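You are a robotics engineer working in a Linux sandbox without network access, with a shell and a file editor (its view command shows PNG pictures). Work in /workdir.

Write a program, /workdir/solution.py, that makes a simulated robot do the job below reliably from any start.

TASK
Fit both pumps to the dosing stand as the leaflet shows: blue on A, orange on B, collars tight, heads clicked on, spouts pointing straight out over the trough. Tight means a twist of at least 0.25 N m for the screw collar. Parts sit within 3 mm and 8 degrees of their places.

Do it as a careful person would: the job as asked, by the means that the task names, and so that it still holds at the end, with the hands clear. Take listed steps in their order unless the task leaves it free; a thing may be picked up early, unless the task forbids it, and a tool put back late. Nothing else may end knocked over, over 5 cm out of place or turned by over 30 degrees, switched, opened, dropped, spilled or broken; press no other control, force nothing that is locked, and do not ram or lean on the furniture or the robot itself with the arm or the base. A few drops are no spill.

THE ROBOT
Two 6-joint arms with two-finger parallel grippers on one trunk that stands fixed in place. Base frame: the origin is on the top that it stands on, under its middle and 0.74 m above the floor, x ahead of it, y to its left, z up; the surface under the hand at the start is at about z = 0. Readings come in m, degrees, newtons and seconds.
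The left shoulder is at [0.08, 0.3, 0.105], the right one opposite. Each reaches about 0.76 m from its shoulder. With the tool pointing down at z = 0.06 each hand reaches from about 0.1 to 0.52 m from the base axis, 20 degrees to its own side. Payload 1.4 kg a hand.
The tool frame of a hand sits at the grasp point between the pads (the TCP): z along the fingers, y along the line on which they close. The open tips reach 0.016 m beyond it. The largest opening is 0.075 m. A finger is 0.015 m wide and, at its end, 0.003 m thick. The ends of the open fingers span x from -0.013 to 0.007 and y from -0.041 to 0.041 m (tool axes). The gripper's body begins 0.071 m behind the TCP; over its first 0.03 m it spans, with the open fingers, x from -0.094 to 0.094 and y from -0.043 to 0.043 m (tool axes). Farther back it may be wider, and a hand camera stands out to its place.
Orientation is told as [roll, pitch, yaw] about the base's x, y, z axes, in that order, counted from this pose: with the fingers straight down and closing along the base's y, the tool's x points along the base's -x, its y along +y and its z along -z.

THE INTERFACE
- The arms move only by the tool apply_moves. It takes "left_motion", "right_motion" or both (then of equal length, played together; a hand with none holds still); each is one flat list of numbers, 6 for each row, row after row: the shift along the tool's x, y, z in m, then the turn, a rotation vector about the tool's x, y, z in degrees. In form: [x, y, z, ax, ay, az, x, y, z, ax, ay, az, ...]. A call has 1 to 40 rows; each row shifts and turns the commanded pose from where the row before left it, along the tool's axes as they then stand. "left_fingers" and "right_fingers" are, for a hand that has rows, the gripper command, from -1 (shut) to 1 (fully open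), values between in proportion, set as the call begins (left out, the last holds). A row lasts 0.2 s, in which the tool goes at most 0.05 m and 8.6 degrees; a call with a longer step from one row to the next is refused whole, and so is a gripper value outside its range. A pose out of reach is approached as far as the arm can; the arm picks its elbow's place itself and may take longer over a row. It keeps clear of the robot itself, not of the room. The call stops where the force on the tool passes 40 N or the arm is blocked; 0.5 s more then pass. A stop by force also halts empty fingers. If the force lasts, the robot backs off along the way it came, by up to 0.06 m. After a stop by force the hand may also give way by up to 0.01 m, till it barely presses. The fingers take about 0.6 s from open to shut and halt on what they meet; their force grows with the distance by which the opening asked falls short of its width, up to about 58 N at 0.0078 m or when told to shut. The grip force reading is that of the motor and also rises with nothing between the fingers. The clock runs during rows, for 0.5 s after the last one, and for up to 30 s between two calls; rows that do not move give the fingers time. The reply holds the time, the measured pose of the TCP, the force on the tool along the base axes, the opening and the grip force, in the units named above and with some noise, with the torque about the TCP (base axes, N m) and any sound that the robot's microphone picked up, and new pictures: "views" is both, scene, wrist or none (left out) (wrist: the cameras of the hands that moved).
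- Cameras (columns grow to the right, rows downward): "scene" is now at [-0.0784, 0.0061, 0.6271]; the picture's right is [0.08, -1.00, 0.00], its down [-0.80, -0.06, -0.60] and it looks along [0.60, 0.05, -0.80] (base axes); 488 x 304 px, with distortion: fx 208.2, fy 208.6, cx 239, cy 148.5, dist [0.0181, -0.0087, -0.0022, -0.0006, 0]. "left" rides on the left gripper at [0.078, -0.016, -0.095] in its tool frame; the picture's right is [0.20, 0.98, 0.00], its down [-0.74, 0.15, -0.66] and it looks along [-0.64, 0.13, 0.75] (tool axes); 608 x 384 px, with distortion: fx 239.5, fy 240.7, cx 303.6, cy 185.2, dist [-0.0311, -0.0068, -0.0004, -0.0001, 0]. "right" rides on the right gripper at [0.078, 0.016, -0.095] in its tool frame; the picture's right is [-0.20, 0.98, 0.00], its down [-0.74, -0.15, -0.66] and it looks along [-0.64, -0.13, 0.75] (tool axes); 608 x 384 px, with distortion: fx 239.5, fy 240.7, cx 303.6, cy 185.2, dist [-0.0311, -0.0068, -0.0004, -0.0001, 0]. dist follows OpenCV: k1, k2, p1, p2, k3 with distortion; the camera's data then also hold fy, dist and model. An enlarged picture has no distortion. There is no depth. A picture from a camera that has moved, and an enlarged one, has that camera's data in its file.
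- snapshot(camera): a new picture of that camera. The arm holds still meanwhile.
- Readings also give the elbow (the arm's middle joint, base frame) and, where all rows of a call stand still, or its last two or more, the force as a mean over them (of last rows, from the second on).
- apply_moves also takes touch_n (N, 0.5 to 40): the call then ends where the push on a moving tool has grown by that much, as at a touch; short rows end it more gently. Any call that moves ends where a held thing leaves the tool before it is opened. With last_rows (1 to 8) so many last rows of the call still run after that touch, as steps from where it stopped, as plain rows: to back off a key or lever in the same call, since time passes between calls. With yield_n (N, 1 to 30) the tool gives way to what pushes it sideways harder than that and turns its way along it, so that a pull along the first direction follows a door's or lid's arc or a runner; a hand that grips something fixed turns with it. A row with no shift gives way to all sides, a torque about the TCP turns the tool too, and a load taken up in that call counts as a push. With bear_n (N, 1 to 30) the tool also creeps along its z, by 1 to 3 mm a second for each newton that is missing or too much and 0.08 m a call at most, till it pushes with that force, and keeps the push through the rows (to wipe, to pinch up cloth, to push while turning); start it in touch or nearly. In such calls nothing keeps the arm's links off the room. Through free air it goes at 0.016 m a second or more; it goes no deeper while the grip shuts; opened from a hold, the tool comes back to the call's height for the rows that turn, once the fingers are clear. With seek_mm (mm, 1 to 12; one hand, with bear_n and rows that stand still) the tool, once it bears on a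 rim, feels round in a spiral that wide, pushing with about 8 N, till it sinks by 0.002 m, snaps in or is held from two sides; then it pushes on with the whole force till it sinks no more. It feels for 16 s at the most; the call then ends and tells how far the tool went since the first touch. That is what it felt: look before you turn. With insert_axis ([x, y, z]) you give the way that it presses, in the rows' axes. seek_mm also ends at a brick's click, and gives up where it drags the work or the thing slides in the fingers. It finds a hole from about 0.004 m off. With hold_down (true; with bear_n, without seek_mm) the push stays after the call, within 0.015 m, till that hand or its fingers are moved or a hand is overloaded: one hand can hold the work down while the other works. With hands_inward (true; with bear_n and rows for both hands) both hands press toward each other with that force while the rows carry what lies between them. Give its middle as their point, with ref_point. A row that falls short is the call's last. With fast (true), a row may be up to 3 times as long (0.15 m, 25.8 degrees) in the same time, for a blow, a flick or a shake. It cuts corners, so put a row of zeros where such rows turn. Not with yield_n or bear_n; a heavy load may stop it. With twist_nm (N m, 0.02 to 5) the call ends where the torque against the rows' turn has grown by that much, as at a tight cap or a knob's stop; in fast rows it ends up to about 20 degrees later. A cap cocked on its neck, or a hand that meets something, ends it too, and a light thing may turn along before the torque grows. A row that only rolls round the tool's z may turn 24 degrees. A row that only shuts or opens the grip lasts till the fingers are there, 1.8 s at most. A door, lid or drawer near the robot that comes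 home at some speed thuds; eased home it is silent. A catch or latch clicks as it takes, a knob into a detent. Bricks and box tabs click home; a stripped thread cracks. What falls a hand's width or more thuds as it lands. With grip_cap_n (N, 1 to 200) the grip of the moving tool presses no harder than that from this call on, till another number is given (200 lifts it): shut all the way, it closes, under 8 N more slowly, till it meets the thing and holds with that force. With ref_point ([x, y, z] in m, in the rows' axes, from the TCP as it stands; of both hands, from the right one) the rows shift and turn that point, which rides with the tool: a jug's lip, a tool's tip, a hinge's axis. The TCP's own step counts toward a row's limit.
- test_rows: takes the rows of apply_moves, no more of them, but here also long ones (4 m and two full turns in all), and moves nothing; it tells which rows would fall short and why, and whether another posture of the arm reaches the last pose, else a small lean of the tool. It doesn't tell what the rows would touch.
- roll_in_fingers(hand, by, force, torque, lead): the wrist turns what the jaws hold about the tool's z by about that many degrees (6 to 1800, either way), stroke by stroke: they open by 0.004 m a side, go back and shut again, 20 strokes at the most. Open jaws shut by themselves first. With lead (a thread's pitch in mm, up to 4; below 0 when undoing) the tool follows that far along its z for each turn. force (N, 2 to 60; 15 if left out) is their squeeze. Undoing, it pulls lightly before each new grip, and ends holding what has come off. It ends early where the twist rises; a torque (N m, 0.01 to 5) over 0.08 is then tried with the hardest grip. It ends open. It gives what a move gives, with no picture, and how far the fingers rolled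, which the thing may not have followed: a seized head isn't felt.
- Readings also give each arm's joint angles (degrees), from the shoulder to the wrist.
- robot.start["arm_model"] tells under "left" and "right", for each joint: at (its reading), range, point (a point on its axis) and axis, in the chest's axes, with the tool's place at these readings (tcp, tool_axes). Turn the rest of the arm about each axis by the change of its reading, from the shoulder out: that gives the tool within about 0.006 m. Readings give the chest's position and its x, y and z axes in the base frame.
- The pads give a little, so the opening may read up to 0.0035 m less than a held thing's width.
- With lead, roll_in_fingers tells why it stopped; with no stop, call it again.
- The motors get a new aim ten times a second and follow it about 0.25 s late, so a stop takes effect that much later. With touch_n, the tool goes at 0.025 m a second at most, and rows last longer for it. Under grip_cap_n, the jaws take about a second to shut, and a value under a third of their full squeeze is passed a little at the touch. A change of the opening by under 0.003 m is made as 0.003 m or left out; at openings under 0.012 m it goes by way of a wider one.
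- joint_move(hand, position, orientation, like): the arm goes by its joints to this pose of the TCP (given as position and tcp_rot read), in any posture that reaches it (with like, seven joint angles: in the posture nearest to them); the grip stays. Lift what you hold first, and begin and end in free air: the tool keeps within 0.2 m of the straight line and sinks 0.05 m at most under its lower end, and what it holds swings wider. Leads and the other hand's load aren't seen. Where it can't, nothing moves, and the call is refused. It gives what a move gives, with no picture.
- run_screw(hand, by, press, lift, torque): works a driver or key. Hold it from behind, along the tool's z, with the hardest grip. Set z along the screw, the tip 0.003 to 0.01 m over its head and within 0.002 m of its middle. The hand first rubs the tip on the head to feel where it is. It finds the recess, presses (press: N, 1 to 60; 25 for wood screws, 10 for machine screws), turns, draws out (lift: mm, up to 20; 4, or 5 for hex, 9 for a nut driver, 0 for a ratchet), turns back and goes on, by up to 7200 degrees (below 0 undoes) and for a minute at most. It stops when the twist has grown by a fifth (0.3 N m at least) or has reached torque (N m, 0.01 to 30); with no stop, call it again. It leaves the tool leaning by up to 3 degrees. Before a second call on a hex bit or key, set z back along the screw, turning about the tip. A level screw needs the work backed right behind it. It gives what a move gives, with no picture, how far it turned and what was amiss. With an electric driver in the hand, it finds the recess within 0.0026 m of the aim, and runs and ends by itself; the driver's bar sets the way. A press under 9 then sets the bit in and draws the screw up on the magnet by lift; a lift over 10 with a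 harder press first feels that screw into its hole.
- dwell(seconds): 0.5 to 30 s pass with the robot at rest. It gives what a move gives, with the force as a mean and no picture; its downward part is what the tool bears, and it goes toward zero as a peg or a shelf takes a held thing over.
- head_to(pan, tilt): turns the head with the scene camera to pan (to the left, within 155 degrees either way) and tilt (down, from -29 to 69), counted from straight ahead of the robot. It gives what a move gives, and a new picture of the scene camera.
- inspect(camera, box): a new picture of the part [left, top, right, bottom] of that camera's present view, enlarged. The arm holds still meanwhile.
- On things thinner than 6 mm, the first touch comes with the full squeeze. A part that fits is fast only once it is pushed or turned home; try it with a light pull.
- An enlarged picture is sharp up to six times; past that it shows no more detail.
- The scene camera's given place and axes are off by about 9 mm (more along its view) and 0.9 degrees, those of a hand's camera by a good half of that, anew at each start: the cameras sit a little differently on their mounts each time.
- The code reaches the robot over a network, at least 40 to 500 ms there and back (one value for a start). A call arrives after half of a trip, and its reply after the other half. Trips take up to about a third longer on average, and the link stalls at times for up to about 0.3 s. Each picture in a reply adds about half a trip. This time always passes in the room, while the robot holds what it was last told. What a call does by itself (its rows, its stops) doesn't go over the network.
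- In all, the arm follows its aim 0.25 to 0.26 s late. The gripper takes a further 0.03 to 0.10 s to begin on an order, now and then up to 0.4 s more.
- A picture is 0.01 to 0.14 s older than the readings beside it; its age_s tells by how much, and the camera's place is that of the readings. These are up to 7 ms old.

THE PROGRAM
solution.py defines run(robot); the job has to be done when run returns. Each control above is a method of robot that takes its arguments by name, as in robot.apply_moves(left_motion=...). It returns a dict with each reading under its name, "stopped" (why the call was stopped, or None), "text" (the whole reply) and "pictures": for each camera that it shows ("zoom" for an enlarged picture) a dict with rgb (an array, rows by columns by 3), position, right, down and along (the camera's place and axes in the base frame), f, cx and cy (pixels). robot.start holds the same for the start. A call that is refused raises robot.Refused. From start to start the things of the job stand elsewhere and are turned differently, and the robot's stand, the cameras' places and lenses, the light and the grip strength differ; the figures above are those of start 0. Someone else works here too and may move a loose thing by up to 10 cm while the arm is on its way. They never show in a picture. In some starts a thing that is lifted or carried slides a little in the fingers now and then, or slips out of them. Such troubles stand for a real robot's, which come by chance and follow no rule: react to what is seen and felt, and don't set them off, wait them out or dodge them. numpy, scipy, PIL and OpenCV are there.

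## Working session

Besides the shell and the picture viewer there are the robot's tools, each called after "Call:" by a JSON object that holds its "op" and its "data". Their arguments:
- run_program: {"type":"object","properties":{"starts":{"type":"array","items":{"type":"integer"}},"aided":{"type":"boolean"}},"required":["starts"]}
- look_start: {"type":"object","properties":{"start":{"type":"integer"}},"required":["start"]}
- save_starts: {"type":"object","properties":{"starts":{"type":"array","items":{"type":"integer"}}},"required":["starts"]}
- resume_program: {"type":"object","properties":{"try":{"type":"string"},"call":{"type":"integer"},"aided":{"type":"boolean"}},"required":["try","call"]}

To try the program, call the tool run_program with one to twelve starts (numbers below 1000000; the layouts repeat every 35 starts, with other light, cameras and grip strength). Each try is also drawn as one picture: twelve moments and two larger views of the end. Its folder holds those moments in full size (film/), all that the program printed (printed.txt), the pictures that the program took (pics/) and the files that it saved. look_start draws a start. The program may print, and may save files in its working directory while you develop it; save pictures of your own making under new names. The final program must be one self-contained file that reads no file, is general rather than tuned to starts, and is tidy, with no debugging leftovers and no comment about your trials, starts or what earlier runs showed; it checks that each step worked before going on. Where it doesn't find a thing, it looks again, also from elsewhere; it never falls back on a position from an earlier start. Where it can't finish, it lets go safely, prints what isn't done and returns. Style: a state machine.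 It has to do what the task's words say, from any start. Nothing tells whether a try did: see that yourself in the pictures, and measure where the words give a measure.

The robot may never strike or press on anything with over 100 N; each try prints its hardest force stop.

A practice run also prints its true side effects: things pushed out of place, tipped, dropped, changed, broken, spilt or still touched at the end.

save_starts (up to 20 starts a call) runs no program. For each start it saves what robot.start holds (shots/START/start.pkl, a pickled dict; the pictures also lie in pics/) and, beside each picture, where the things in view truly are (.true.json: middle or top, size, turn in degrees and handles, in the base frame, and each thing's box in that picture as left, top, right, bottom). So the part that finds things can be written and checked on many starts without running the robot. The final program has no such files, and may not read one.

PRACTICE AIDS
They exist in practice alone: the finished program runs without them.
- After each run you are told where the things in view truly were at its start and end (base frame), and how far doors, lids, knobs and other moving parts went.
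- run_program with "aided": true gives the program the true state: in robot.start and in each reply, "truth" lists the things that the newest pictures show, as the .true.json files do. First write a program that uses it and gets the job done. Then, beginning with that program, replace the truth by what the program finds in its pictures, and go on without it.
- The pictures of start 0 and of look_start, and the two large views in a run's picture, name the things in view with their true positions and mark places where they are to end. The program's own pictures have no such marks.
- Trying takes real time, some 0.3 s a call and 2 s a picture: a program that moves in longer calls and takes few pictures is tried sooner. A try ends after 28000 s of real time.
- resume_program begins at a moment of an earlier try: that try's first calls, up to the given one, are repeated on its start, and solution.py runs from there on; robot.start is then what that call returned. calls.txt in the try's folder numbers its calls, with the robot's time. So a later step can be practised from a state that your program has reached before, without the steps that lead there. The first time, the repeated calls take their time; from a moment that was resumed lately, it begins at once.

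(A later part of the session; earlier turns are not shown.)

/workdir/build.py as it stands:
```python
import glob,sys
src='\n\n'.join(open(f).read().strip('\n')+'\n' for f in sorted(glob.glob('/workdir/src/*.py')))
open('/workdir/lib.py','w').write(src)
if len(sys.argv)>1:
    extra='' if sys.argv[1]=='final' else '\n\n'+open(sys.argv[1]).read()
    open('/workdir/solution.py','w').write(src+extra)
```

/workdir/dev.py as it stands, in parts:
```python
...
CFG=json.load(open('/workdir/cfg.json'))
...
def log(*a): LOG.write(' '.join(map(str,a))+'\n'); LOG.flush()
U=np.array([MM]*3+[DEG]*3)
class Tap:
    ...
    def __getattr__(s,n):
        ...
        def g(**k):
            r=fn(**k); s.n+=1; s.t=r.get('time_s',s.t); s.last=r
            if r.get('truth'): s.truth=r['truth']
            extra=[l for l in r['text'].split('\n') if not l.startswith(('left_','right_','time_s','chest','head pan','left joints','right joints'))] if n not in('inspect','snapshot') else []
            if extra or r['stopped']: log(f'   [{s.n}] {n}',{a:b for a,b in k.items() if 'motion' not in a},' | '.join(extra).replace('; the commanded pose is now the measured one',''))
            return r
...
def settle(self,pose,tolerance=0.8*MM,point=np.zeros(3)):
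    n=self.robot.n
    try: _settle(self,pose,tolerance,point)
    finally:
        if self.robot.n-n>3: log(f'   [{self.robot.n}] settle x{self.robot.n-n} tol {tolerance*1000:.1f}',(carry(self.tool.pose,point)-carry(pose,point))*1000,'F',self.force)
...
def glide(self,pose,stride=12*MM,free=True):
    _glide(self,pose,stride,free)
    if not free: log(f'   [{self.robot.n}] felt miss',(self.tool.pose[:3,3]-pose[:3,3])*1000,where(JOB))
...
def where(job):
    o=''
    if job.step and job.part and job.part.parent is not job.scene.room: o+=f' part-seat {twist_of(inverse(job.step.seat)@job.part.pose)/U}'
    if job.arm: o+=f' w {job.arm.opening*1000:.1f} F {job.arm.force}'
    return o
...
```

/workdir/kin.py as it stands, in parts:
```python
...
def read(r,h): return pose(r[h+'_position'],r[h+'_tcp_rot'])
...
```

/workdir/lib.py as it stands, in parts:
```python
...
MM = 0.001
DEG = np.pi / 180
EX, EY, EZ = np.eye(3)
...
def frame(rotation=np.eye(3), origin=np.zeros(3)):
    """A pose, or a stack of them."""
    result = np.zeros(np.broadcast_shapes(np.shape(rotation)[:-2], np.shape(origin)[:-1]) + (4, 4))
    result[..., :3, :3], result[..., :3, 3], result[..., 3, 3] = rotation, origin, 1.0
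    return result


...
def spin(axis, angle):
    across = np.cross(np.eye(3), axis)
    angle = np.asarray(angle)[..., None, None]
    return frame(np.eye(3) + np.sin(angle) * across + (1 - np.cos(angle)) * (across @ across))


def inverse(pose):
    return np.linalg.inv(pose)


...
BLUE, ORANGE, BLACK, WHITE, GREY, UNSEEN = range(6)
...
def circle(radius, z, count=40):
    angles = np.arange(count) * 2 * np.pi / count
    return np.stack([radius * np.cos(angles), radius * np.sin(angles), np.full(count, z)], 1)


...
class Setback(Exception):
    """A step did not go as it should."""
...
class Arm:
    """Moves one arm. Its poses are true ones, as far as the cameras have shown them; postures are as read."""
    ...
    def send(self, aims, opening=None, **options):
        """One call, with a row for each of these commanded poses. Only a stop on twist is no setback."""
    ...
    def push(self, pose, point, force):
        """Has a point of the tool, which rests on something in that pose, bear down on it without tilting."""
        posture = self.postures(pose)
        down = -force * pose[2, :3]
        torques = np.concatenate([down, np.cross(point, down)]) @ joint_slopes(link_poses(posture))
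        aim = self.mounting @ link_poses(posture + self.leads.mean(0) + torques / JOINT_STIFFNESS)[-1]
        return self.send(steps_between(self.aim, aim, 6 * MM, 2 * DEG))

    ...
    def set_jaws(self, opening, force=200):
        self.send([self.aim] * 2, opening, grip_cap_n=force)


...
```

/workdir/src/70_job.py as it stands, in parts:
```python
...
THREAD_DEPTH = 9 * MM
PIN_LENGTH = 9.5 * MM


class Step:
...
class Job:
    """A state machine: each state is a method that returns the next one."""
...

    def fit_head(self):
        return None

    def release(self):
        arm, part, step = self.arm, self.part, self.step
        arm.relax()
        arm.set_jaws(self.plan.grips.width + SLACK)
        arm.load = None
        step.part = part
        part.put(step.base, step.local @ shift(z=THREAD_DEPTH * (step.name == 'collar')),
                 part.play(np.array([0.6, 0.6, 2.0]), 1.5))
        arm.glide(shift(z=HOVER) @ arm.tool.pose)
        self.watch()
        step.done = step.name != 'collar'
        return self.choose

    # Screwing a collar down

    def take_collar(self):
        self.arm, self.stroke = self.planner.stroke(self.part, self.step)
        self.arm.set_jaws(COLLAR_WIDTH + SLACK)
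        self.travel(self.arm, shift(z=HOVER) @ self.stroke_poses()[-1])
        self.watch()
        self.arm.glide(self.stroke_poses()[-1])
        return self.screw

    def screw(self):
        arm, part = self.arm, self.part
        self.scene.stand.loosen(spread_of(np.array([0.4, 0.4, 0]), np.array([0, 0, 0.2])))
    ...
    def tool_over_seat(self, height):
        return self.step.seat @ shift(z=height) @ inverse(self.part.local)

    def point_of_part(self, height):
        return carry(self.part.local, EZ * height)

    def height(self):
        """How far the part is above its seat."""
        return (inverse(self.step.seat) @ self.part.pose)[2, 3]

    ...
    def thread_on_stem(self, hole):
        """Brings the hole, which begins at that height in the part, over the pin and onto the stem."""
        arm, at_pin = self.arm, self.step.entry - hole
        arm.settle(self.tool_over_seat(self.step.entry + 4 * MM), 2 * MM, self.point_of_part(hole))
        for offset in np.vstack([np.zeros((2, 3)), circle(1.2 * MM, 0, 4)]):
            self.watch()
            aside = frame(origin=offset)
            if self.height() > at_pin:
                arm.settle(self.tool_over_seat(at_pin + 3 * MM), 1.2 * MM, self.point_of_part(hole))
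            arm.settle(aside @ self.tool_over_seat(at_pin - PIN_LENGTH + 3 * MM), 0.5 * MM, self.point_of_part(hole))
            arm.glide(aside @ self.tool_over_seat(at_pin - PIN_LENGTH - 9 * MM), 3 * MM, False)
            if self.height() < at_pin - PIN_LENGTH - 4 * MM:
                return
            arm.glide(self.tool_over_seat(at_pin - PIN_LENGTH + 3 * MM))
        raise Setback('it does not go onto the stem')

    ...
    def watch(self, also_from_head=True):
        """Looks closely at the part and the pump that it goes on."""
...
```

```bash
cd /workdir; for s in 1 9; do grep "settle" runs/019_start$s/log.txt; grep -A60 FIT_HEAD runs/019_start$s/log.txt| grep -v "\] see .* ok [0-9]*\( [a-z].*\)\?$"  | cut -c1-190 ; done
```

```text
[75] t=136 cpu=37 FIT_HEAD the head of the orange pump part-seat [ 1.2  0.6 22.7 -0.3  0.5 -0.1] w 34.4 F [-3.2 -4.8 -3.7]
over  part-seat [-0.1 -0.3 11.2 -0.4  0.1  0.1] w 34.4 F [-2.4 -4.6 -5.4]
   [81] felt miss [-0.3  1.   8.5]  part-seat [-1.5 -0.1  9.6  0.5  1.2 -0. ] w 34.4 F [3.3 4.6 5.6]
[81] t=142 cpu=37 PRESS the head of the orange pump part-seat [-1.5 -0.1  9.6  0.5  1.2 -0. ] w 34.4 F [3.3 4.6 5.6]
push 0  part-seat [-0.1 -0.2 13.5  0.3  0.9 -0.1] w 34.4 F [-4.7 -7.4 -6.2] dq [-0.1 -0.7  0.7 -0.5  0.2  0. ] tau [ 0.4 15.5 30.3 24.1 -0.1 -0. ]
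push 4  part-seat [ 0.9 -0.4  9.2 -0.4 -0.6 -0.2] w 34.4 F [0.5 2.7 3.5] dq [-0.1 -0.9  0.  -0.5  0.  -0.1] tau [  4.2 -11.5 -13.7  -7.9   2.2  -0.8]
push 8  part-seat [ 0.9  0.3  5.7 -0.3 -0.5 -0. ] w 34.4 F [1.6 1.4 9.8] dq [-0.3 -1.9 -1.5 -0.5  0.1  0.2] tau [ -2.8 -37.5 -32.  -10.7  -0.5   0.1]
push 12  part-seat [ 0.6  0.2  3.9 -0.1 -0.4  0.1] w 34.4 F [ 1.   0.2 12.9] dq [-0.3 -3.2 -2.4 -1.   0.   0.2] tau [ -3.  -51.  -39.3  -9.3  -0.4   0.3]
push 16  part-seat [ 0.4  0.7  2.9  0.3 -0.2 -0. ] w 34.4 F [ 1.2 -1.3 15.2] dq [-0.3 -4.8 -2.9 -1.9 -0.1  0.2] tau [ -7.5 -62.2 -45.5  -8.9  -2.1   0.5]
   [92] apply_moves {} heard: snap
push 20  part-seat [ 0.3  1.  -0.9  0.1 -0.6  0. ] w 34.4 F [-2.9 -5.4 15.4] dq [-0.3 -5.6 -3.7 -2.3 -0.2  0.2] tau [ -1.7 -69.1 -38.2   3.5  -0.3   0.3]
push 24  part-seat [-0.3  0.9 -4.7  0.3 -0.7  0.1] w 34.4 F [-4.  -5.3 19.9] dq [-0.2 -6.7 -4.8 -2.8 -0.3  0.2] tau [  1.7 -87.9 -51.7   1.1   1.4  -1.2]
push 28  part-seat [-0.   1.  -5.5  0.4 -0.8 -0.1] w 34.4 F [-2.4 -3.9 25.8] dq [-0.3 -7.9 -5.9 -3.3 -0.3 -0. ] tau [  -0.4 -109.9  -73.8   -8.     0.8   -0.3]
push 32  part-seat [-2.8  2.2 -3.3  1.   0.3  0. ] w 34.4 F [-1.5 -3.1 30.9] dq [-0.3 -9.6 -6.5 -5.1 -0.3  0. ] tau [  -1.9 -130.2  -94.1  -16.4    0.8   -0.3]
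      retraced orange head [ 1.6 -1.   0.5 -1.7 -3.5 -0.1]
   [100] apply_moves {} stops so far: 1 | stopped in row 4 (right hand): the arm was blocked
PRINT Setback with the head of the orange pump: stopped in row 4 (right hand): the arm was blocked; the commanded pose is now the measured one
[100] t=158 cpu=40 RECOVER the head of the orange pump part-seat [-5.7  7.  10.   2.7  2.  -0.5] w 34.4 F [ 0.1 -1.2  4.3]
end 100 158.5 wall 212
   [55] settle x5 tol 1.0 [-1.2  0.8  0.3] F [-2.1 -0.3 -0.3]
[78] t=153 cpu=31 FIT_HEAD the head of the orange pump part-seat [ 0.4 -0.7 23.  -0.3  0.1  0.1] w 34.4 F [ 1.6 -0.1  1.5]
over  part-seat [-0.3 -0.3 11.  -0.2  0.1  0.2] w 34.4 F [6.6 3.1 3.6]
   [83] felt miss [1.  0.9 6.4]  part-seat [-0.4  1.8  7.5  1.1  0.2 -0.1] w 34.4 F [4.5 2.5 4.8]
[83] t=158 cpu=31 PRESS the head of the orange pump part-seat [-0.4  1.8  7.5  1.1  0.2 -0.1] w 34.4 F [4.5 2.5 4.8]
push 0  part-seat [-0.1 -0.3  9.   0.6  0.1 -0.1] w 34.4 F [-2.6 -3.8 -3.8] dq [-0.  -0.7  1.1 -0.7 -0.1 -0.1] tau [-3.9 10.3 18.9 12.6 -2.4 -0.2]
push 4  part-seat [ 2.5  0.7  6.4 -0.  -0.6 -0.7] w 34.4 F [-5.3 -2.9 -1.3] dq [-0.1 -1.2  0.2 -1.2 -0.2 -0.4] tau [ 5.4 -1.2 12.8 13.7  1.3 -1.9]
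push 8  part-seat [ 1.4  1.   5.3 -0.  -0.7 -0.5] w 34.4 F [2.  1.9 9.9] dq [ 0.1 -2.2 -1.2 -1.4  0.5 -0.3] tau [ -0.2 -35.8 -35.3 -13.    1.9   0.3]
push 12  part-seat [ 1.   1.1  3.7 -0.1 -0.8 -0.6] w 34.4 F [-5.2 -2.7  7.1] dq [ 0.2 -3.2 -2.3 -1.8  1.  -0.5] tau [  6.3 -33.8 -13.9   7.1   4.2  -1.6]
push 16  part-seat [ 1.1  1.3  2.4  0.1 -0.7 -0.7] w 34.4 F [-4.2 -2.9 13.1] dq [ 0.1 -4.5 -2.9 -2.6  1.8 -0.6] tau [  2.8 -55.9 -33.3   1.9   4.3  -1.4]
   [94] apply_moves {} heard: snap
push 20  part-seat [ 0.8  1.7 -1.2 -0.1 -0.6 -0.6] w 34.4 F [-1.2 -1.2 18.9] dq [ 0.1 -5.4 -3.7 -3.3  2.6 -0.5] tau [ -0.3 -76.3 -58.  -10.7   4.3  -0.2]
push 24  part-seat [ 0.8  1.5 -6.9 -0.2 -0.7 -0.6] w 34.4 F [-3.7 -2.6 21. ] dq [ 0.2 -6.6 -4.2 -4.2  3.4 -0.5] tau [  2.7 -87.4 -61.1  -6.9   6.1  -0.6]
      retraced collar [ 0.9 -1.5  0.2 -0.5 -0.9  0. ]
      retraced orange ring [ 0.5  1.4 -1.   0.7 -0.1  0.5]
push 28  part-seat [-0.2  4.  -4.4  0.8 -0.6 -0.7] w 34.4 F [-4.4 -1.5 26.9] dq [ 0.4 -7.9 -5.7 -5.1  4.1 -0.7] tau [   8.3 -111.   -81.3  -12.6   10.3   -0.8]
push 32  part-seat [-1.6  6.7 -3.2  1.4 -0.2 -0.9] w 34.4 F [-3.8 -2.8 30.7] dq [ 0.4 -9.2 -6.4 -6.9  5.2 -1. ] tau [   2.6 -128.2  -96.3  -17.9    9.3    0.1]
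push 36  part-seat [-1.   8.1 -5.1  1.5 -0.7 -1. ] w 34.4 F [-4.8 -3.  34.3] dq [  0.5 -10.2  -7.4  -8.9   6.3  -0.9] tau [   5.1 -145.4 -113.4  -25.8   12.7    0.4]
end  part-seat [-1.9  5.  -0.2 -5.8 -2.6 -1.6] w 34.4 F [-4.8 -3.  34.3]
[106] t=184 cpu=35 RELEASE the head of the orange pump part-seat [-0.9  3.6  8.5  1.1  0.  -0.2] w 34.4 F [-0.5  0.1  2.5]
[111] t=188 cpu=36 CHOOSE the head of the orange pump part-seat [ 0.3  0.2  1.2  1.4 -0.4  1.1] w 46.3 F [-5.2 -2.3 -4.3]
[111] t=188 cpu=36 FINISH the head of the orange pump part-seat [ 0.3  0.2  1.2  1.4 -0.4  1.1] w 46.3 F [-5.2 -2.3 -4.3]
PRINT Both pumps are fitted.
end 112 196.4 wall 236
```

```bash
cd /workdir
python3 - <<'E'
p='src/70_job.py'; s=open(p).read()
s=s.replace('''    def fit_head(self):
        return None
''','''    def fit_head(self):
        arm = self.arm
        arm.set_jaws(0)
        for offset in FUMBLES:
            arm.settle(self.tool_over_seat(14 * MM), 2 * MM, self.point_of_part(0.0))
            self.watch()
            arm.settle(offset @ self.tool_over_seat(11.5 * MM), 0.5 * MM, self.point_of_part(0.0))
            arm.glide(offset @ self.tool_over_seat(5 * MM), 2 * MM, False)
            for force in (5, 9):
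                arm.push(offset @ self.tool_over_seat(6 * MM), self.point_of_part(0.0), force)
            self.watch()
            if self.height() < 7.3 * MM:
                return self.press
            arm.glide(self.tool_over_seat(14 * MM), free=False)
        raise Setback('it does not go onto the pin')

    def press(self):
        arm = self.arm
        for force in range(13, 32, 3):
            reply = arm.push(self.tool_over_seat(3 * MM), self.point_of_part(0.0), force)
            if 'snap' in reply['text'] or 'click' in reply['text']:
                break
        arm.push(self.tool_over_seat(self.height()), self.point_of_part(0.0), -6)
        self.watch()
        if self.height() > 2.5 * MM:
            raise Setback('it comes off under a light pull')
        return self.release
''')
s=s.replace('''        for offset in np.vstack([np.zeros((2, 3)), circle(1.2 * MM, 0, 4)]):
            self.watch()
            aside = frame(origin=offset)
''','''        for offset in FUMBLES:
            self.watch()
''').replace("aside @ self.tool_over_seat","offset @ self.tool_over_seat")
s=s.replace("PIN_LENGTH = 9.5 * MM\n","PIN_LENGTH = 9.5 * MM\nFUMBLES = frame(origin=np.vstack([np.zeros((2, 3)), circle(1.2 * MM, 0, 4)]))\n")
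open(p,'w').write(s)
E
cat > p1.py <<'E'
def press(self):
    arm=self.arm
    for force in range(13, 32, 3):
        reply = arm.push(self.tool_over_seat(3 * MM), self.point_of_part(0.0), force)
        log('push',force,where(self))
        if 'snap' in reply['text']: break
    P=self.tool_over_seat(self.height())
    for F in (0,-3,-6,0):
        arm.push(P, self.point_of_part(0.0), F); a=where(self); self.watch(); log('pull',F,a,'seen',where(self))
    if self.step.paint==ORANGE:
        axis = inverse(arm.tool.pose) @ self.part.pose
        for k in range(6):
            arm.send([arm.aim @ axis @ spin(EZ, -3 * DEG) @ inverse(axis)]); self.watch(False); log('turn',k,where(self),arm.moment*100)
            if abs(arm.moment[2])>0.6: break
    return self.release
Job.press=press
E
echo '{"keep":["choose","press","recover"],"patch":"p1.py"}' > cfg.json; python3 build.py dev.py
```

```text
(no output)
```

Call:
{"op": "run_program", "data": {"starts": [0,1,3,9,15,18], "aided": true}}

```text
start 0: the program ran to its end; ended at 1271 s after 760 calls; force stops 0; side effects: none; picture: runs/020_start0/film.png
truly, at the start (base frame, m): dosing stand middle [0.237, -0.02, 0.057], turned 2.0 degrees; blue pump barrel middle [0.485, 0.128, 0.014], turned -41.0 degrees; blue stroke ring middle [0.278, -0.339, 0.014], turned 139.0 degrees; orange pump barrel middle [0.409, -0.241, 0.022], turned 143.0 degrees; orange stroke ring middle [0.355, 0.351, 0.013], turned 5.0 degrees; screw collar middle [0.336, 0.135, 0.018], turned -13.0 degrees; blue pump head middle [0.223, 0.206, 0.017], turned -137.0 degrees; screw collar middle [0.26, -0.163, 0.016], turned 165.0 degrees; orange pump head middle [0.373, -0.311, 0.022], turned -89.0 degrees; second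 pump parts board middle [0.34, -0.265, 0.055], turned -90.0 degrees; first pump parts board middle [0.34, 0.225, 0.055], turned -90.0 degrees; pump leaflet middle [0.6, -0.085, 0.133], turned -86.0 degrees
truly, at the end (base frame, m): dosing stand middle [0.237, -0.02, 0.057], turned 2.0 degrees; blue stroke ring middle [0.18, 0.008, 0.127], turned -130.0 degrees; orange pump barrel middle [0.301, 0.013, 0.094], turned 149.0 degrees; orange stroke ring middle [0.302, 0.013, 0.134], turned -106.0 degrees; screw collar middle [0.3, 0.013, 0.111], turned -86.0 degrees; blue pump head middle [0.182, -0.02, 0.177], turned 3.0 degrees; screw collar middle [0.18, 0.008, 0.111], turned 140.0 degrees; orange pump head middle [0.294, -0.014, 0.177], turned -15.0 degrees; second pump parts board middle [0.34, -0.265, 0.055], turned -90.0 degrees; first pump parts board middle [0.34, 0.225, 0.055], turned -90.0 degrees
Setback with the barrel of the blue pump: it sticks in the neck
Setback with the barrel of the blue pump: it sticks in the neck
Setback with the collar of the blue pump: not found where expected: collar
Setback with the ring of the orange pump: something holds the left hand back
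Setback with the ring of the orange pump: something holds the left hand back
Setback with the ring of the orange pump: it does not go onto the stem
Both pumps are fitted.

start 1: the program did not end by itself; ended at 21509 s after 9864 calls; force stops 1, the hardest at 40 N; side effects: none; picture: runs/020_start1/film.png
truly, at the start (base frame, m): dosing stand middle [0.233, 0.037, 0.057], turned 0.0 degrees; blue pump barrel middle [0.288, 0.245, 0.022], turned 100.0 degrees; blue stroke ring middle [0.271, -0.185, 0.014], turned 48.0 degrees; orange pump barrel middle [0.339, -0.217, 0.022], turned -130.0 degrees; orange stroke ring middle [0.276, 0.327, 0.022], turned -133.0 degrees; screw collar middle [0.207, 0.198, 0.018], turned -47.0 degrees; blue pump head middle [0.386, 0.321, 0.022], turned 175.0 degrees; screw collar middle [0.217, -0.149, 0.018], turned 88.0 degrees; orange pump head middle [0.247, -0.338, 0.017], turned -10.0 degrees; first pump parts board middle [0.29, 0.275, 0.055], turned -90.0 degrees; second pump parts board middle [0.29, -0.216, 0.055], turned -91.0 degrees; pump leaflet middle [0.574, 0.032, 0.133], turned -76.0 degrees
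truly, at the end (base frame, m): dosing stand middle [0.234, 0.037, 0.057], turned 0.0 degrees; blue pump barrel middle [0.177, 0.066, 0.094], turned 62.0 degrees; blue stroke ring middle [0.177, 0.065, 0.127], turned 120.0 degrees; orange pump barrel middle [0.298, 0.068, 0.094], turned -179.0 degrees; orange stroke ring middle [0.298, 0.068, 0.134], turned -34.0 degrees; screw collar middle [0.298, 0.067, 0.111], turned -92.0 degrees; blue pump head middle [0.108, -0.017, 0.014], turned 68.0 degrees; screw collar middle [0.178, 0.067, 0.111], turned 128.0 degrees; orange pump head middle [0.324, -0.108, 0.015], turned 166.0 degrees; first pump parts board middle [0.29, 0.274, 0.055], turned -90.0 degrees; pump leaflet middle [0.574, 0.032, 0.133], turned -76.0 degrees; second pump parts board middle [0.29, -0.216, 0.055], turned -91.0 degrees
Setback with the barrel of the blue pump: not found where expected: collar
Setback with the head of the blue pump: a pose is out of reach
Setback with the head of the blue pump: something holds the left hand back
Setback with the head of the blue pump: something holds the left hand back
Setback with the head of the blue pump: something holds the left hand back
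Setback with the head of the blue pump: not found where expected: blue head
Setback with the head of the blue pump: not found where expected: collar
Setback with the head of the orange pump: stopped in row 2 (right hand): the force on the tool passed its limit at 40 N (the readings are from after the stop); the commanded pose is now the measured one
Setback with the head of the orange pump: a pose is out of reach
Setback with the head of the orange pump: not found where expected: blue head
Setback with the head of the orange pump: not found where expected: orange head
Setback with the head of the orange pump: something holds the right hand back
Setback with the head of the orange pump: something holds the right hand back
Setback with the head of the orange pump: something holds the right hand back
Setback with the head of the orange pump: something holds the right hand back

start 3: the program ran to its end; ended at 1174 s after 610 calls; force stops 0; side effects: none; picture: runs/020_start3/film.png
truly, at the start (base frame, m): dosing stand middle [0.309, 0.039, 0.057], turned -9.0 degrees; blue pump barrel middle [0.267, 0.242, 0.022], turned 163.0 degrees; blue stroke ring middle [0.359, -0.209, 0.014], turned 176.0 degrees; orange pump barrel middle [0.235, -0.305, 0.019], turned -77.0 degrees; orange stroke ring middle [0.27, 0.359, 0.022], turned 98.0 degrees; screw collar middle [0.331, 0.225, 0.018], turned 179.0 degrees; blue pump head middle [0.436, 0.257, 0.022], turned -172.0 degrees; screw collar middle [0.253, -0.169, 0.018], turned 116.0 degrees; orange pump head middle [0.396, -0.29, 0.022], turned -126.0 degrees; first pump parts board middle [0.342, 0.282, 0.055], turned -89.0 degrees; second pump parts board middle [0.34, -0.215, 0.055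], turned -90.0 degrees; pump leaflet middle [0.587, 0.087, 0.133], turned -89.0 degrees
truly, at the end (base frame, m): dosing stand middle [0.309, 0.038, 0.057], turned -9.0 degrees; blue pump barrel middle [0.258, 0.077, 0.094], turned 35.0 degrees; blue stroke ring middle [0.258, 0.077, 0.127], turned -179.0 degrees; orange pump barrel middle [0.377, 0.058, 0.094], turned 163.0 degrees; orange stroke ring middle [0.377, 0.059, 0.134], turned 46.0 degrees; screw collar middle [0.259, 0.077, 0.111], turned 108.0 degrees; blue pump head middle [0.254, 0.05, 0.177], turned -8.0 degrees; screw collar middle [0.377, 0.058, 0.111], turned 121.0 degrees; orange pump head middle [0.365, 0.034, 0.177], turned -26.0 degrees; first pump parts board middle [0.342, 0.282, 0.055], turned -89.0 degrees; second pump parts board middle [0.34, -0.215, 0.055], turned -90.0 degrees
Setback with the ring of the blue pump: something holds the right hand back
Both pumps are fitted.

start 9: the program ran to its end; ended at 925 s after 514 calls; force stops 0; side effects: none; picture: runs/020_start9/film.png
truly, at the start (base frame, m): dosing stand middle [0.319, -0.065, 0.057], turned 28.0 degrees; blue pump barrel middle [0.418, 0.125, 0.09], turned -61.0 degrees; blue stroke ring middle [0.25, -0.403, 0.013], turned -63.0 degrees; orange pump barrel middle [0.379, -0.295, 0.022], turned 33.0 degrees; orange stroke ring middle [0.317, 0.22, 0.022], turned 38.0 degrees; screw collar middle [0.29, 0.13, 0.018], turned -90.0 degrees; blue pump head middle [0.398, 0.213, 0.022], turned -23.0 degrees; screw collar middle [0.254, -0.266, 0.018], turned -89.0 degrees; orange pump head middle [0.354, -0.436, 0.016], turned 19.0 degrees; second pump parts board middle [0.347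, -0.313, 0.055], turned -95.0 degrees; first pump parts board middle [0.34, 0.175, 0.055], turned -90.0 degrees; pump leaflet middle [0.619, -0.035, 0.133], turned -93.0 degrees
truly, at the end (base frame, m): dosing stand middle [0.319, -0.066, 0.057], turned 28.0 degrees; blue pump barrel middle [0.256, -0.066, 0.094], turned -103.0 degrees; blue stroke ring middle [0.255, -0.066, 0.127], turned 32.0 degrees; orange pump barrel middle [0.361, -0.009, 0.094], turned 137.0 degrees; orange stroke ring middle [0.361, -0.009, 0.134], turned 10.0 degrees; screw collar middle [0.361, -0.009, 0.111], turned -112.0 degrees; blue pump head middle [0.269, -0.09, 0.178], turned 29.0 degrees; screw collar middle [0.255, -0.066, 0.111], turned -45.0 degrees; orange pump head middle [0.367, -0.036, 0.177], turned 11.0 degrees; second pump parts board middle [0.347, -0.313, 0.055], turned -95.0 degrees
Both pumps are fitted.

start 15: the program ran to its end; ended at 977 s after 643 calls; force stops 0; side effects: none; picture: runs/020_start15/film.png
truly, at the start (base frame, m): dosing stand middle [0.278, -0.031, 0.057], turned -162.0 degrees; blue pump barrel middle [0.427, 0.166, 0.022], turned -15.0 degrees; blue stroke ring middle [0.245, -0.362, 0.014], turned -76.0 degrees; orange pump barrel middle [0.419, -0.236, 0.022], turned 0.0 degrees; orange stroke ring middle [0.361, 0.35, 0.013], turned -170.0 degrees; screw collar middle [0.275, 0.141, 0.018], turned 95.0 degrees; blue pump head middle [0.294, 0.281, 0.022], turned -176.0 degrees; screw collar middle [0.231, -0.295, 0.018], turned 122.0 degrees; orange pump head middle [0.386, -0.395, 0.012], turned 36.0 degrees; second pump parts board middle [0.325, -0.27, 0.055], turned -86.0 degrees; first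 pump parts board middle [0.33, 0.225, 0.055], turned -84.0 degrees; pump leaflet middle [0.618, 0.034, 0.133], turned -97.0 degrees
truly, at the end (base frame, m): dosing stand middle [0.279, -0.03, 0.057], turned -162.0 degrees; blue pump barrel middle [0.341, -0.042, 0.094], turned 32.0 degrees; blue stroke ring middle [0.34, -0.042, 0.127], turned -28.0 degrees; orange pump barrel middle [0.227, -0.078, 0.094], turned 135.0 degrees; orange stroke ring middle [0.226, -0.078, 0.134], turned 103.0 degrees; screw collar middle [0.227, -0.079, 0.111], turned -6.0 degrees; blue pump head middle [0.333, -0.016, 0.177], turned -162.0 degrees; screw collar middle [0.341, -0.042, 0.111], turned 178.0 degrees; orange pump head middle [0.226, -0.057, 0.19], turned -179.0 degrees; second pump parts board middle [0.325, -0.27, 0.055], turned -86.0 degrees; first pump parts board middle [0.33, 0.225, 0.055], turned -84.0 degrees
Setback with the collar of the orange pump: not found where expected: collar
Setback with the ring of the orange pump: it does not go onto the stem
Both pumps are fitted.

start 18: the program ran to its end; ended at 929 s after 613 calls; force stops 0; side effects: none; picture: runs/020_start18/film.png
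truly, at the start (base frame, m): dosing stand middle [0.294, -0.146, 0.057], turned -161.0 degrees; blue pump barrel middle [0.362, 0.055, 0.022], turned -126.0 degrees; blue stroke ring middle [0.315, -0.404, 0.014], turned 151.0 degrees; orange pump barrel middle [0.24, -0.466, 0.02], turned 172.0 degrees; orange stroke ring middle [0.28, 0.2, 0.022], turned -93.0 degrees; screw collar middle [0.432, 0.048, 0.018], turned 82.0 degrees; blue pump head middle [0.231, 0.076, 0.022], turned -53.0 degrees; screw collar middle [0.323, -0.341, 0.018], turned 8.0 degrees; orange pump head middle [0.43, -0.435, 0.025], turned -84.0 degrees; second pump parts board middle [0.34, -0.365, 0.055], turned -90.0 degrees; first pump parts board middle [0.34, 0.125, 0.055], turned -90.0 degrees; pump leaflet middle [0.601, -0.2, 0.133], turned -88.0 degrees
truly, at the end (base frame, m): dosing stand middle [0.294, -0.146, 0.057], turned -161.0 degrees; blue pump barrel middle [0.356, -0.156, 0.094], turned 103.0 degrees; blue stroke ring middle [0.355, -0.156, 0.127], turned -147.0 degrees; orange pump barrel middle [0.243, -0.194, 0.094], turned 95.0 degrees; orange stroke ring middle [0.243, -0.194, 0.134], turned -150.0 degrees; screw collar middle [0.243, -0.195, 0.111], turned -29.0 degrees; blue pump head middle [0.348, -0.13, 0.177], turned -163.0 degrees; screw collar middle [0.357, -0.156, 0.111], turned -5.0 degrees; orange pump head middle [0.243, -0.167, 0.177], turned -179.0 degrees; second pump parts board middle [0.34, -0.365, 0.055], turned -90.0 degrees
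Setback with the head of the orange pump: not found where expected: orange head
Both pumps are fitted.
```

```bash
cd /workdir; du -sh runs; df -h . | tail -1; grep -n "PRINT" runs/020_start1/log.txt | cut -c1-100 | tail -3; tail -8 runs/020_start1/log.txt | cut -c1-150; for s in 0 3 9 15 18; do tail -1 runs/020_start$s/log.txt; done
```

```text
8.6G	runs
/dev/vda        252G   10G   72G  13% /
757:PRINT Setback with the head of the orange pump: something holds the right hand back
816:PRINT Setback with the head of the orange pump: something holds the right hand back
850:PRINT Setback with the head of the orange pump: something holds the right hand back
   [9857] see right f498 ok 6
   [9858] apply_moves {'grip_cap_n': 40, 'right_fingers': -1.0} stops so far: 1, the hardest at 40 N
   [9859] apply_moves {'twist_nm': 0.25} stops so far: 1, the hardest at 40 N
   [9860] apply_moves {'grip_cap_n': 200, 'right_fingers': 0.5306666666666666} stops so far: 1, the hardest at 40 N
[9860] t=21503 cpu=3987 SCREW the head of the orange pump part-seat [-60.3 -27.3 -37.7 -52.  -27.4   4.6] w 57.0 F [-0.8 -2.1 -1.8]
   [9861] see right f500 ok 6 MISS ['orange head']
   [9862] apply_moves {} stops so far: 1, the hardest at 40 N
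   [9863] see right f499 ok 6
end 760 1270.4 wall 1951
end 610 1174.2 wall 1678
end 514 925.3 wall 1311
end 643 977.0 wall 1467
end 613 929.4 wall 1415
```

```bash
cd /workdir
python3 - <<'E'
p='dev.py'; s=open(p).read()
s=s.replace("            r=fn(**k); s.n+=1;","            if time.time()-T0>CFG.get('wall',2400): raise TimeoutError('wall cap')\n            r=fn(**k); s.n+=1;")
s=s.replace("U=np.array","T0=time.time()\nU=np.array",1)
s=s.replace("'left joints','right joints'))","'left joints','right joints','stops so far'))")
open(p,'w').write(s)
E
head -900 runs/020_start1/log.txt > /tmp/l1; mv /tmp/l1 runs/020_start1/log.txt; cd runs/020_start1; ls | grep -E '^o[0-9]{4}' | awk '$0>"o1100"' | xargs rm -f; ls pics | awk -F_ '$1+0>1100' | sed 's#^#pics/#' | xargs rm -f; cd ../..; du -sh runs
cat > lg.sh <<'E'
#!/bin/bash
# lg.sh run start from to : log lines between calls, without plain looks
awk -v a=$3 -v b=$4 '{ if (match($0,/\[[0-9]+\]/)) n=substr($0,RSTART+1,RLENGTH-2)+0; if(n>=a&&n<=b) print }' /workdir/runs/$1_start$2/log.txt | grep -v "see .* ok [0-9]*$" | sed 's/ cpu=[0-9]*//; s/ the \([a-z]*\) of the \([a-z]*\) pump/ \2 \1/; s/  */ /g; s/\[ /[/g; s/part-seat/ps/' | cut -c1-${5:-150}
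E
chmod +x lg.sh; for s in 0 3 9 15 18 1; do echo == $s; grep -B1 PRINT runs/020_start$s/log.txt | grep -o "^ *\[[0-9]*\]" | tr -d '\n'; echo; grep -c "settle x" runs/020_start$s/log.txt; done; grep -A26 "PRESS the head of the orange" runs/020_start9/log.txt | grep -v "\] see" | cut -c1-200
```

```text
7.5G	runs
== 0
   [58]   [85]   [161][464]   [487]   [550][759]
17
== 3
   [398][609]
12
== 9
[513]
8
== 15
   [250]   [486][641]
18
== 18
   [517][612]
18
== 1
   [35][557]   [603]   [643]   [662]   [698]   [751]   [843]   [917]   [936]   [960]   [982]   [1015]   [1060]   [1083]
29
[481] t=887 cpu=75 PRESS the head of the orange pump part-seat [-0.1  0.5  6.4  0.2 -0.  -0.3] w 34.0 F [ 1.6 -0.1 11.7]
push 13  part-seat [ 1.5  0.6  3.3  0.4 -0.3 -0.5] w 34.0 F [-4.1 -3.5 10.8]
push 16  part-seat [ 1.5  0.7  2.5  0.5 -0.4 -0.5] w 34.0 F [-1.3 -1.5 16.7]
   [484] apply_moves {} heard: snap
push 19  part-seat [ 2.1  0.9 -1.5 -0.2 -0.5 -0.5] w 34.0 F [-1.7 -0.5 20.1]
turn 0  part-seat [-0.1  0.7  1.   0.3 -0.2 -3.7] w 34.0 F [3.3 2.2 4.1] [-6.  7. 11.]
turn 1  part-seat [ 0.   0.9  0.8  0.3 -0.3 -6.7] w 34.0 F [4.7 1.4 4.1] [0. 6. 7.]
turn 2  part-seat [ 0.   1.   0.7  0.3 -0.2 -9.3] w 34.0 F [5.  2.1 5. ] [-6.  8. 14.]
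turn 3  part-seat [  0.1   1.    0.8   0.7  -0.4 -12.4] w 34.0 F [5.9 4.2 5.1] [-7.  8. 14.]
turn 4  part-seat [  0.1   1.1   0.8   0.5  -0.  -15.5] w 34.0 F [7.3 3.5 5.5] [-4.  6. 17.]
```

```bash
cd /workdir; ./lg.sh 020 0 40 62; echo ...; ./lg.sh 020 0 156 162; echo ...;  ./lg.sh 020 0 432 465; du -sh runs/* | sort -h | tail -4
```

```text
[42] t=105 CARRY blue barrel ps [-124.7 319.4 -56.8 -36.4 -77.8 -35.5] w 13.8 F [1.3 -0.6 -2. ]
[45] t=114 FIT_BARREL blue barrel ps [-2.5 -1. 104.2 0. 0.3 -1.2] w 13.8 F [1.2 0.5 3. ]
 [50] felt miss [-1.2 1.2 1.7] ps [-1.3 -1.2 59.7 -0.1 0. 0.1] w 13.8 F [1.2 0.2 1.4]
 [57] settle x6 tol 1.0 [1. 0.7 0.3] F [1.8 -1. -0.1]
 [58] felt miss [0. -2.8 15.9] ps [4.1 0.4 41.4 1.1 -2.8 -0. ] w 13.8 F [-0.5 2.5 5. ]
PRINT Setback with blue barrel: it sticks in the neck
[58] t=130 RECOVER blue barrel ps [4.1 0.4 41.4 1.1 -2.8 -0. ] w 13.8 F [-0.5 2.5 5. ]
 [60] felt miss [-0. 0.6 -0.3] ps [3.4 0.1 66.6 1. -2.7 -0.1] w 13.8 F [0.9 0.2 -4.3]
 [61] felt miss [0.2 -0.4 -1.1] ps [3.6 -0.1 90.5 0.8 -2.4 -0.1] w 13.8 F [-0.4 1.4 -4.4]
 [62] felt miss [-0.2 0.4 -1.4] ps [3.2 -0.4 114.1 0.8 -2.3 -0.1] w 13.8 F [-0.6 2.1 -3.3]
[62] t=136 REVIEW blue barrel ps [3.2 -0.4 114.1 0.8 -2.3 -0.1] w 13.8 F [-0.6 2.1 -3.3]
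...
 [161] see right f655 ok 0 MISS ['collar']
PRINT Setback with blue collar: not found where expected: collar
[161] t=296 RECOVER blue collar ps [175. 71.8 -50.7 0.4 -16.1 -4.4] w 46.5 F [0.4 -1.2 -2.7]
[162] t=297 REVIEW blue collar ps [176.3 71.9 -51.1 0.3 -16.1 -4.3] w 46.5 F [0.7 -0.7 1.4]
...
 [432] see right f448 ok 8 blue ring[0.6 -0.5 0.5 -1. -0.3]
 [436] felt miss [0.6 -1.4 0.4] ps [1.4 0.5 34.4 0. 0. -0.1] w 24.4 F [0.6 2.3 1.8]
 [437] felt miss [-0.5 -1.1 -0.9] ps [1.1 -0.5 3.1 0.1 -0. 0.1] w 24.4 F [1.9 3.1 2.7]
[437] t=873 RELEASE blue ring ps [1.1 -0.5 3.1 0.1 -0. 0.1] w 24.4 F [1.9 3.1 2.7]
 [441] see right f782 ok 6 blue barrel[0.9 1.4 -0.5 0.1 0.1] collar[0.9 1.4 -0.5 0.4 0.5] blue ring[0.7 1.1 -0. 0.3 0.4]
[442] t=877 CHOOSE blue ring ps [-0.4 -0.2 0.2 0.5 0.1 -0. ] w 36.4 F [-2.2 -3.8 -3.9]
[442] t=877 APPROACH orange ring w 57.7 F [0.6 -1.2 -1.1]
 plan left cost 0.9 at [0. 0. 18.5] lean 56
 [454] settle x6 tol 2.0 [-2.1 -1.6 -0.9] F [-3. -1.2 -0.7]
[454] t=901 GRASP orange ring w 35.9 F [-3. -1.2 -0.7]
 [461] see left f588 ok 1 orange ring[1.6 0.2 2. 0.1 -0.3]
[461] t=908 CARRY orange ring ps [-322.7 81.1 -57.9 -9. -89.1 13.1] w 25.2 F [2.5 2.1 -1.6]
[464] t=917 FIT_RING orange ring ps [4.4 -0.9 56.2 0.2 1.1 -0.6] w 25.2 F [0. 0.8 1.7]
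PRINT Setback with orange ring: something holds the left hand back
691M	runs/020_start3
704M	runs/020_start15
892M	runs/020_start0
1.5G	runs/020_start1
```

```bash
cd /workdir && ls && wc -l src/*.py && cat cfg.json
```

```text
__pycache__
build.py
cfg.json
dbg.py
dev.py
dims.py
kin.py
lg.sh
lib.py
m0.py
m1.py
m2.py
m3.py
m4.py
m5.py
m6.py
m7.py
m8.py
m9.py
mont.py
off.py
p1.py
pics
rec.py
runs
shots
solution.py
src
src_old1
start0
t.py
tr.py
v
x1.py
x2.py
   113 src/10_geometry.py
   115 src/20_mesh.py
    87 src/25_models.py
   121 src/27_robot_model.py
   222 src/30_vision.py
   177 src/35_finder.py
   148 src/40_belief.py
   185 src/45_arm.py
   200 src/50_scene.py
   283 src/60_planner.py
   411 src/70_job.py
  2062 total
{"keep":["choose","press","recover"],"patch":"p1.py"}
```

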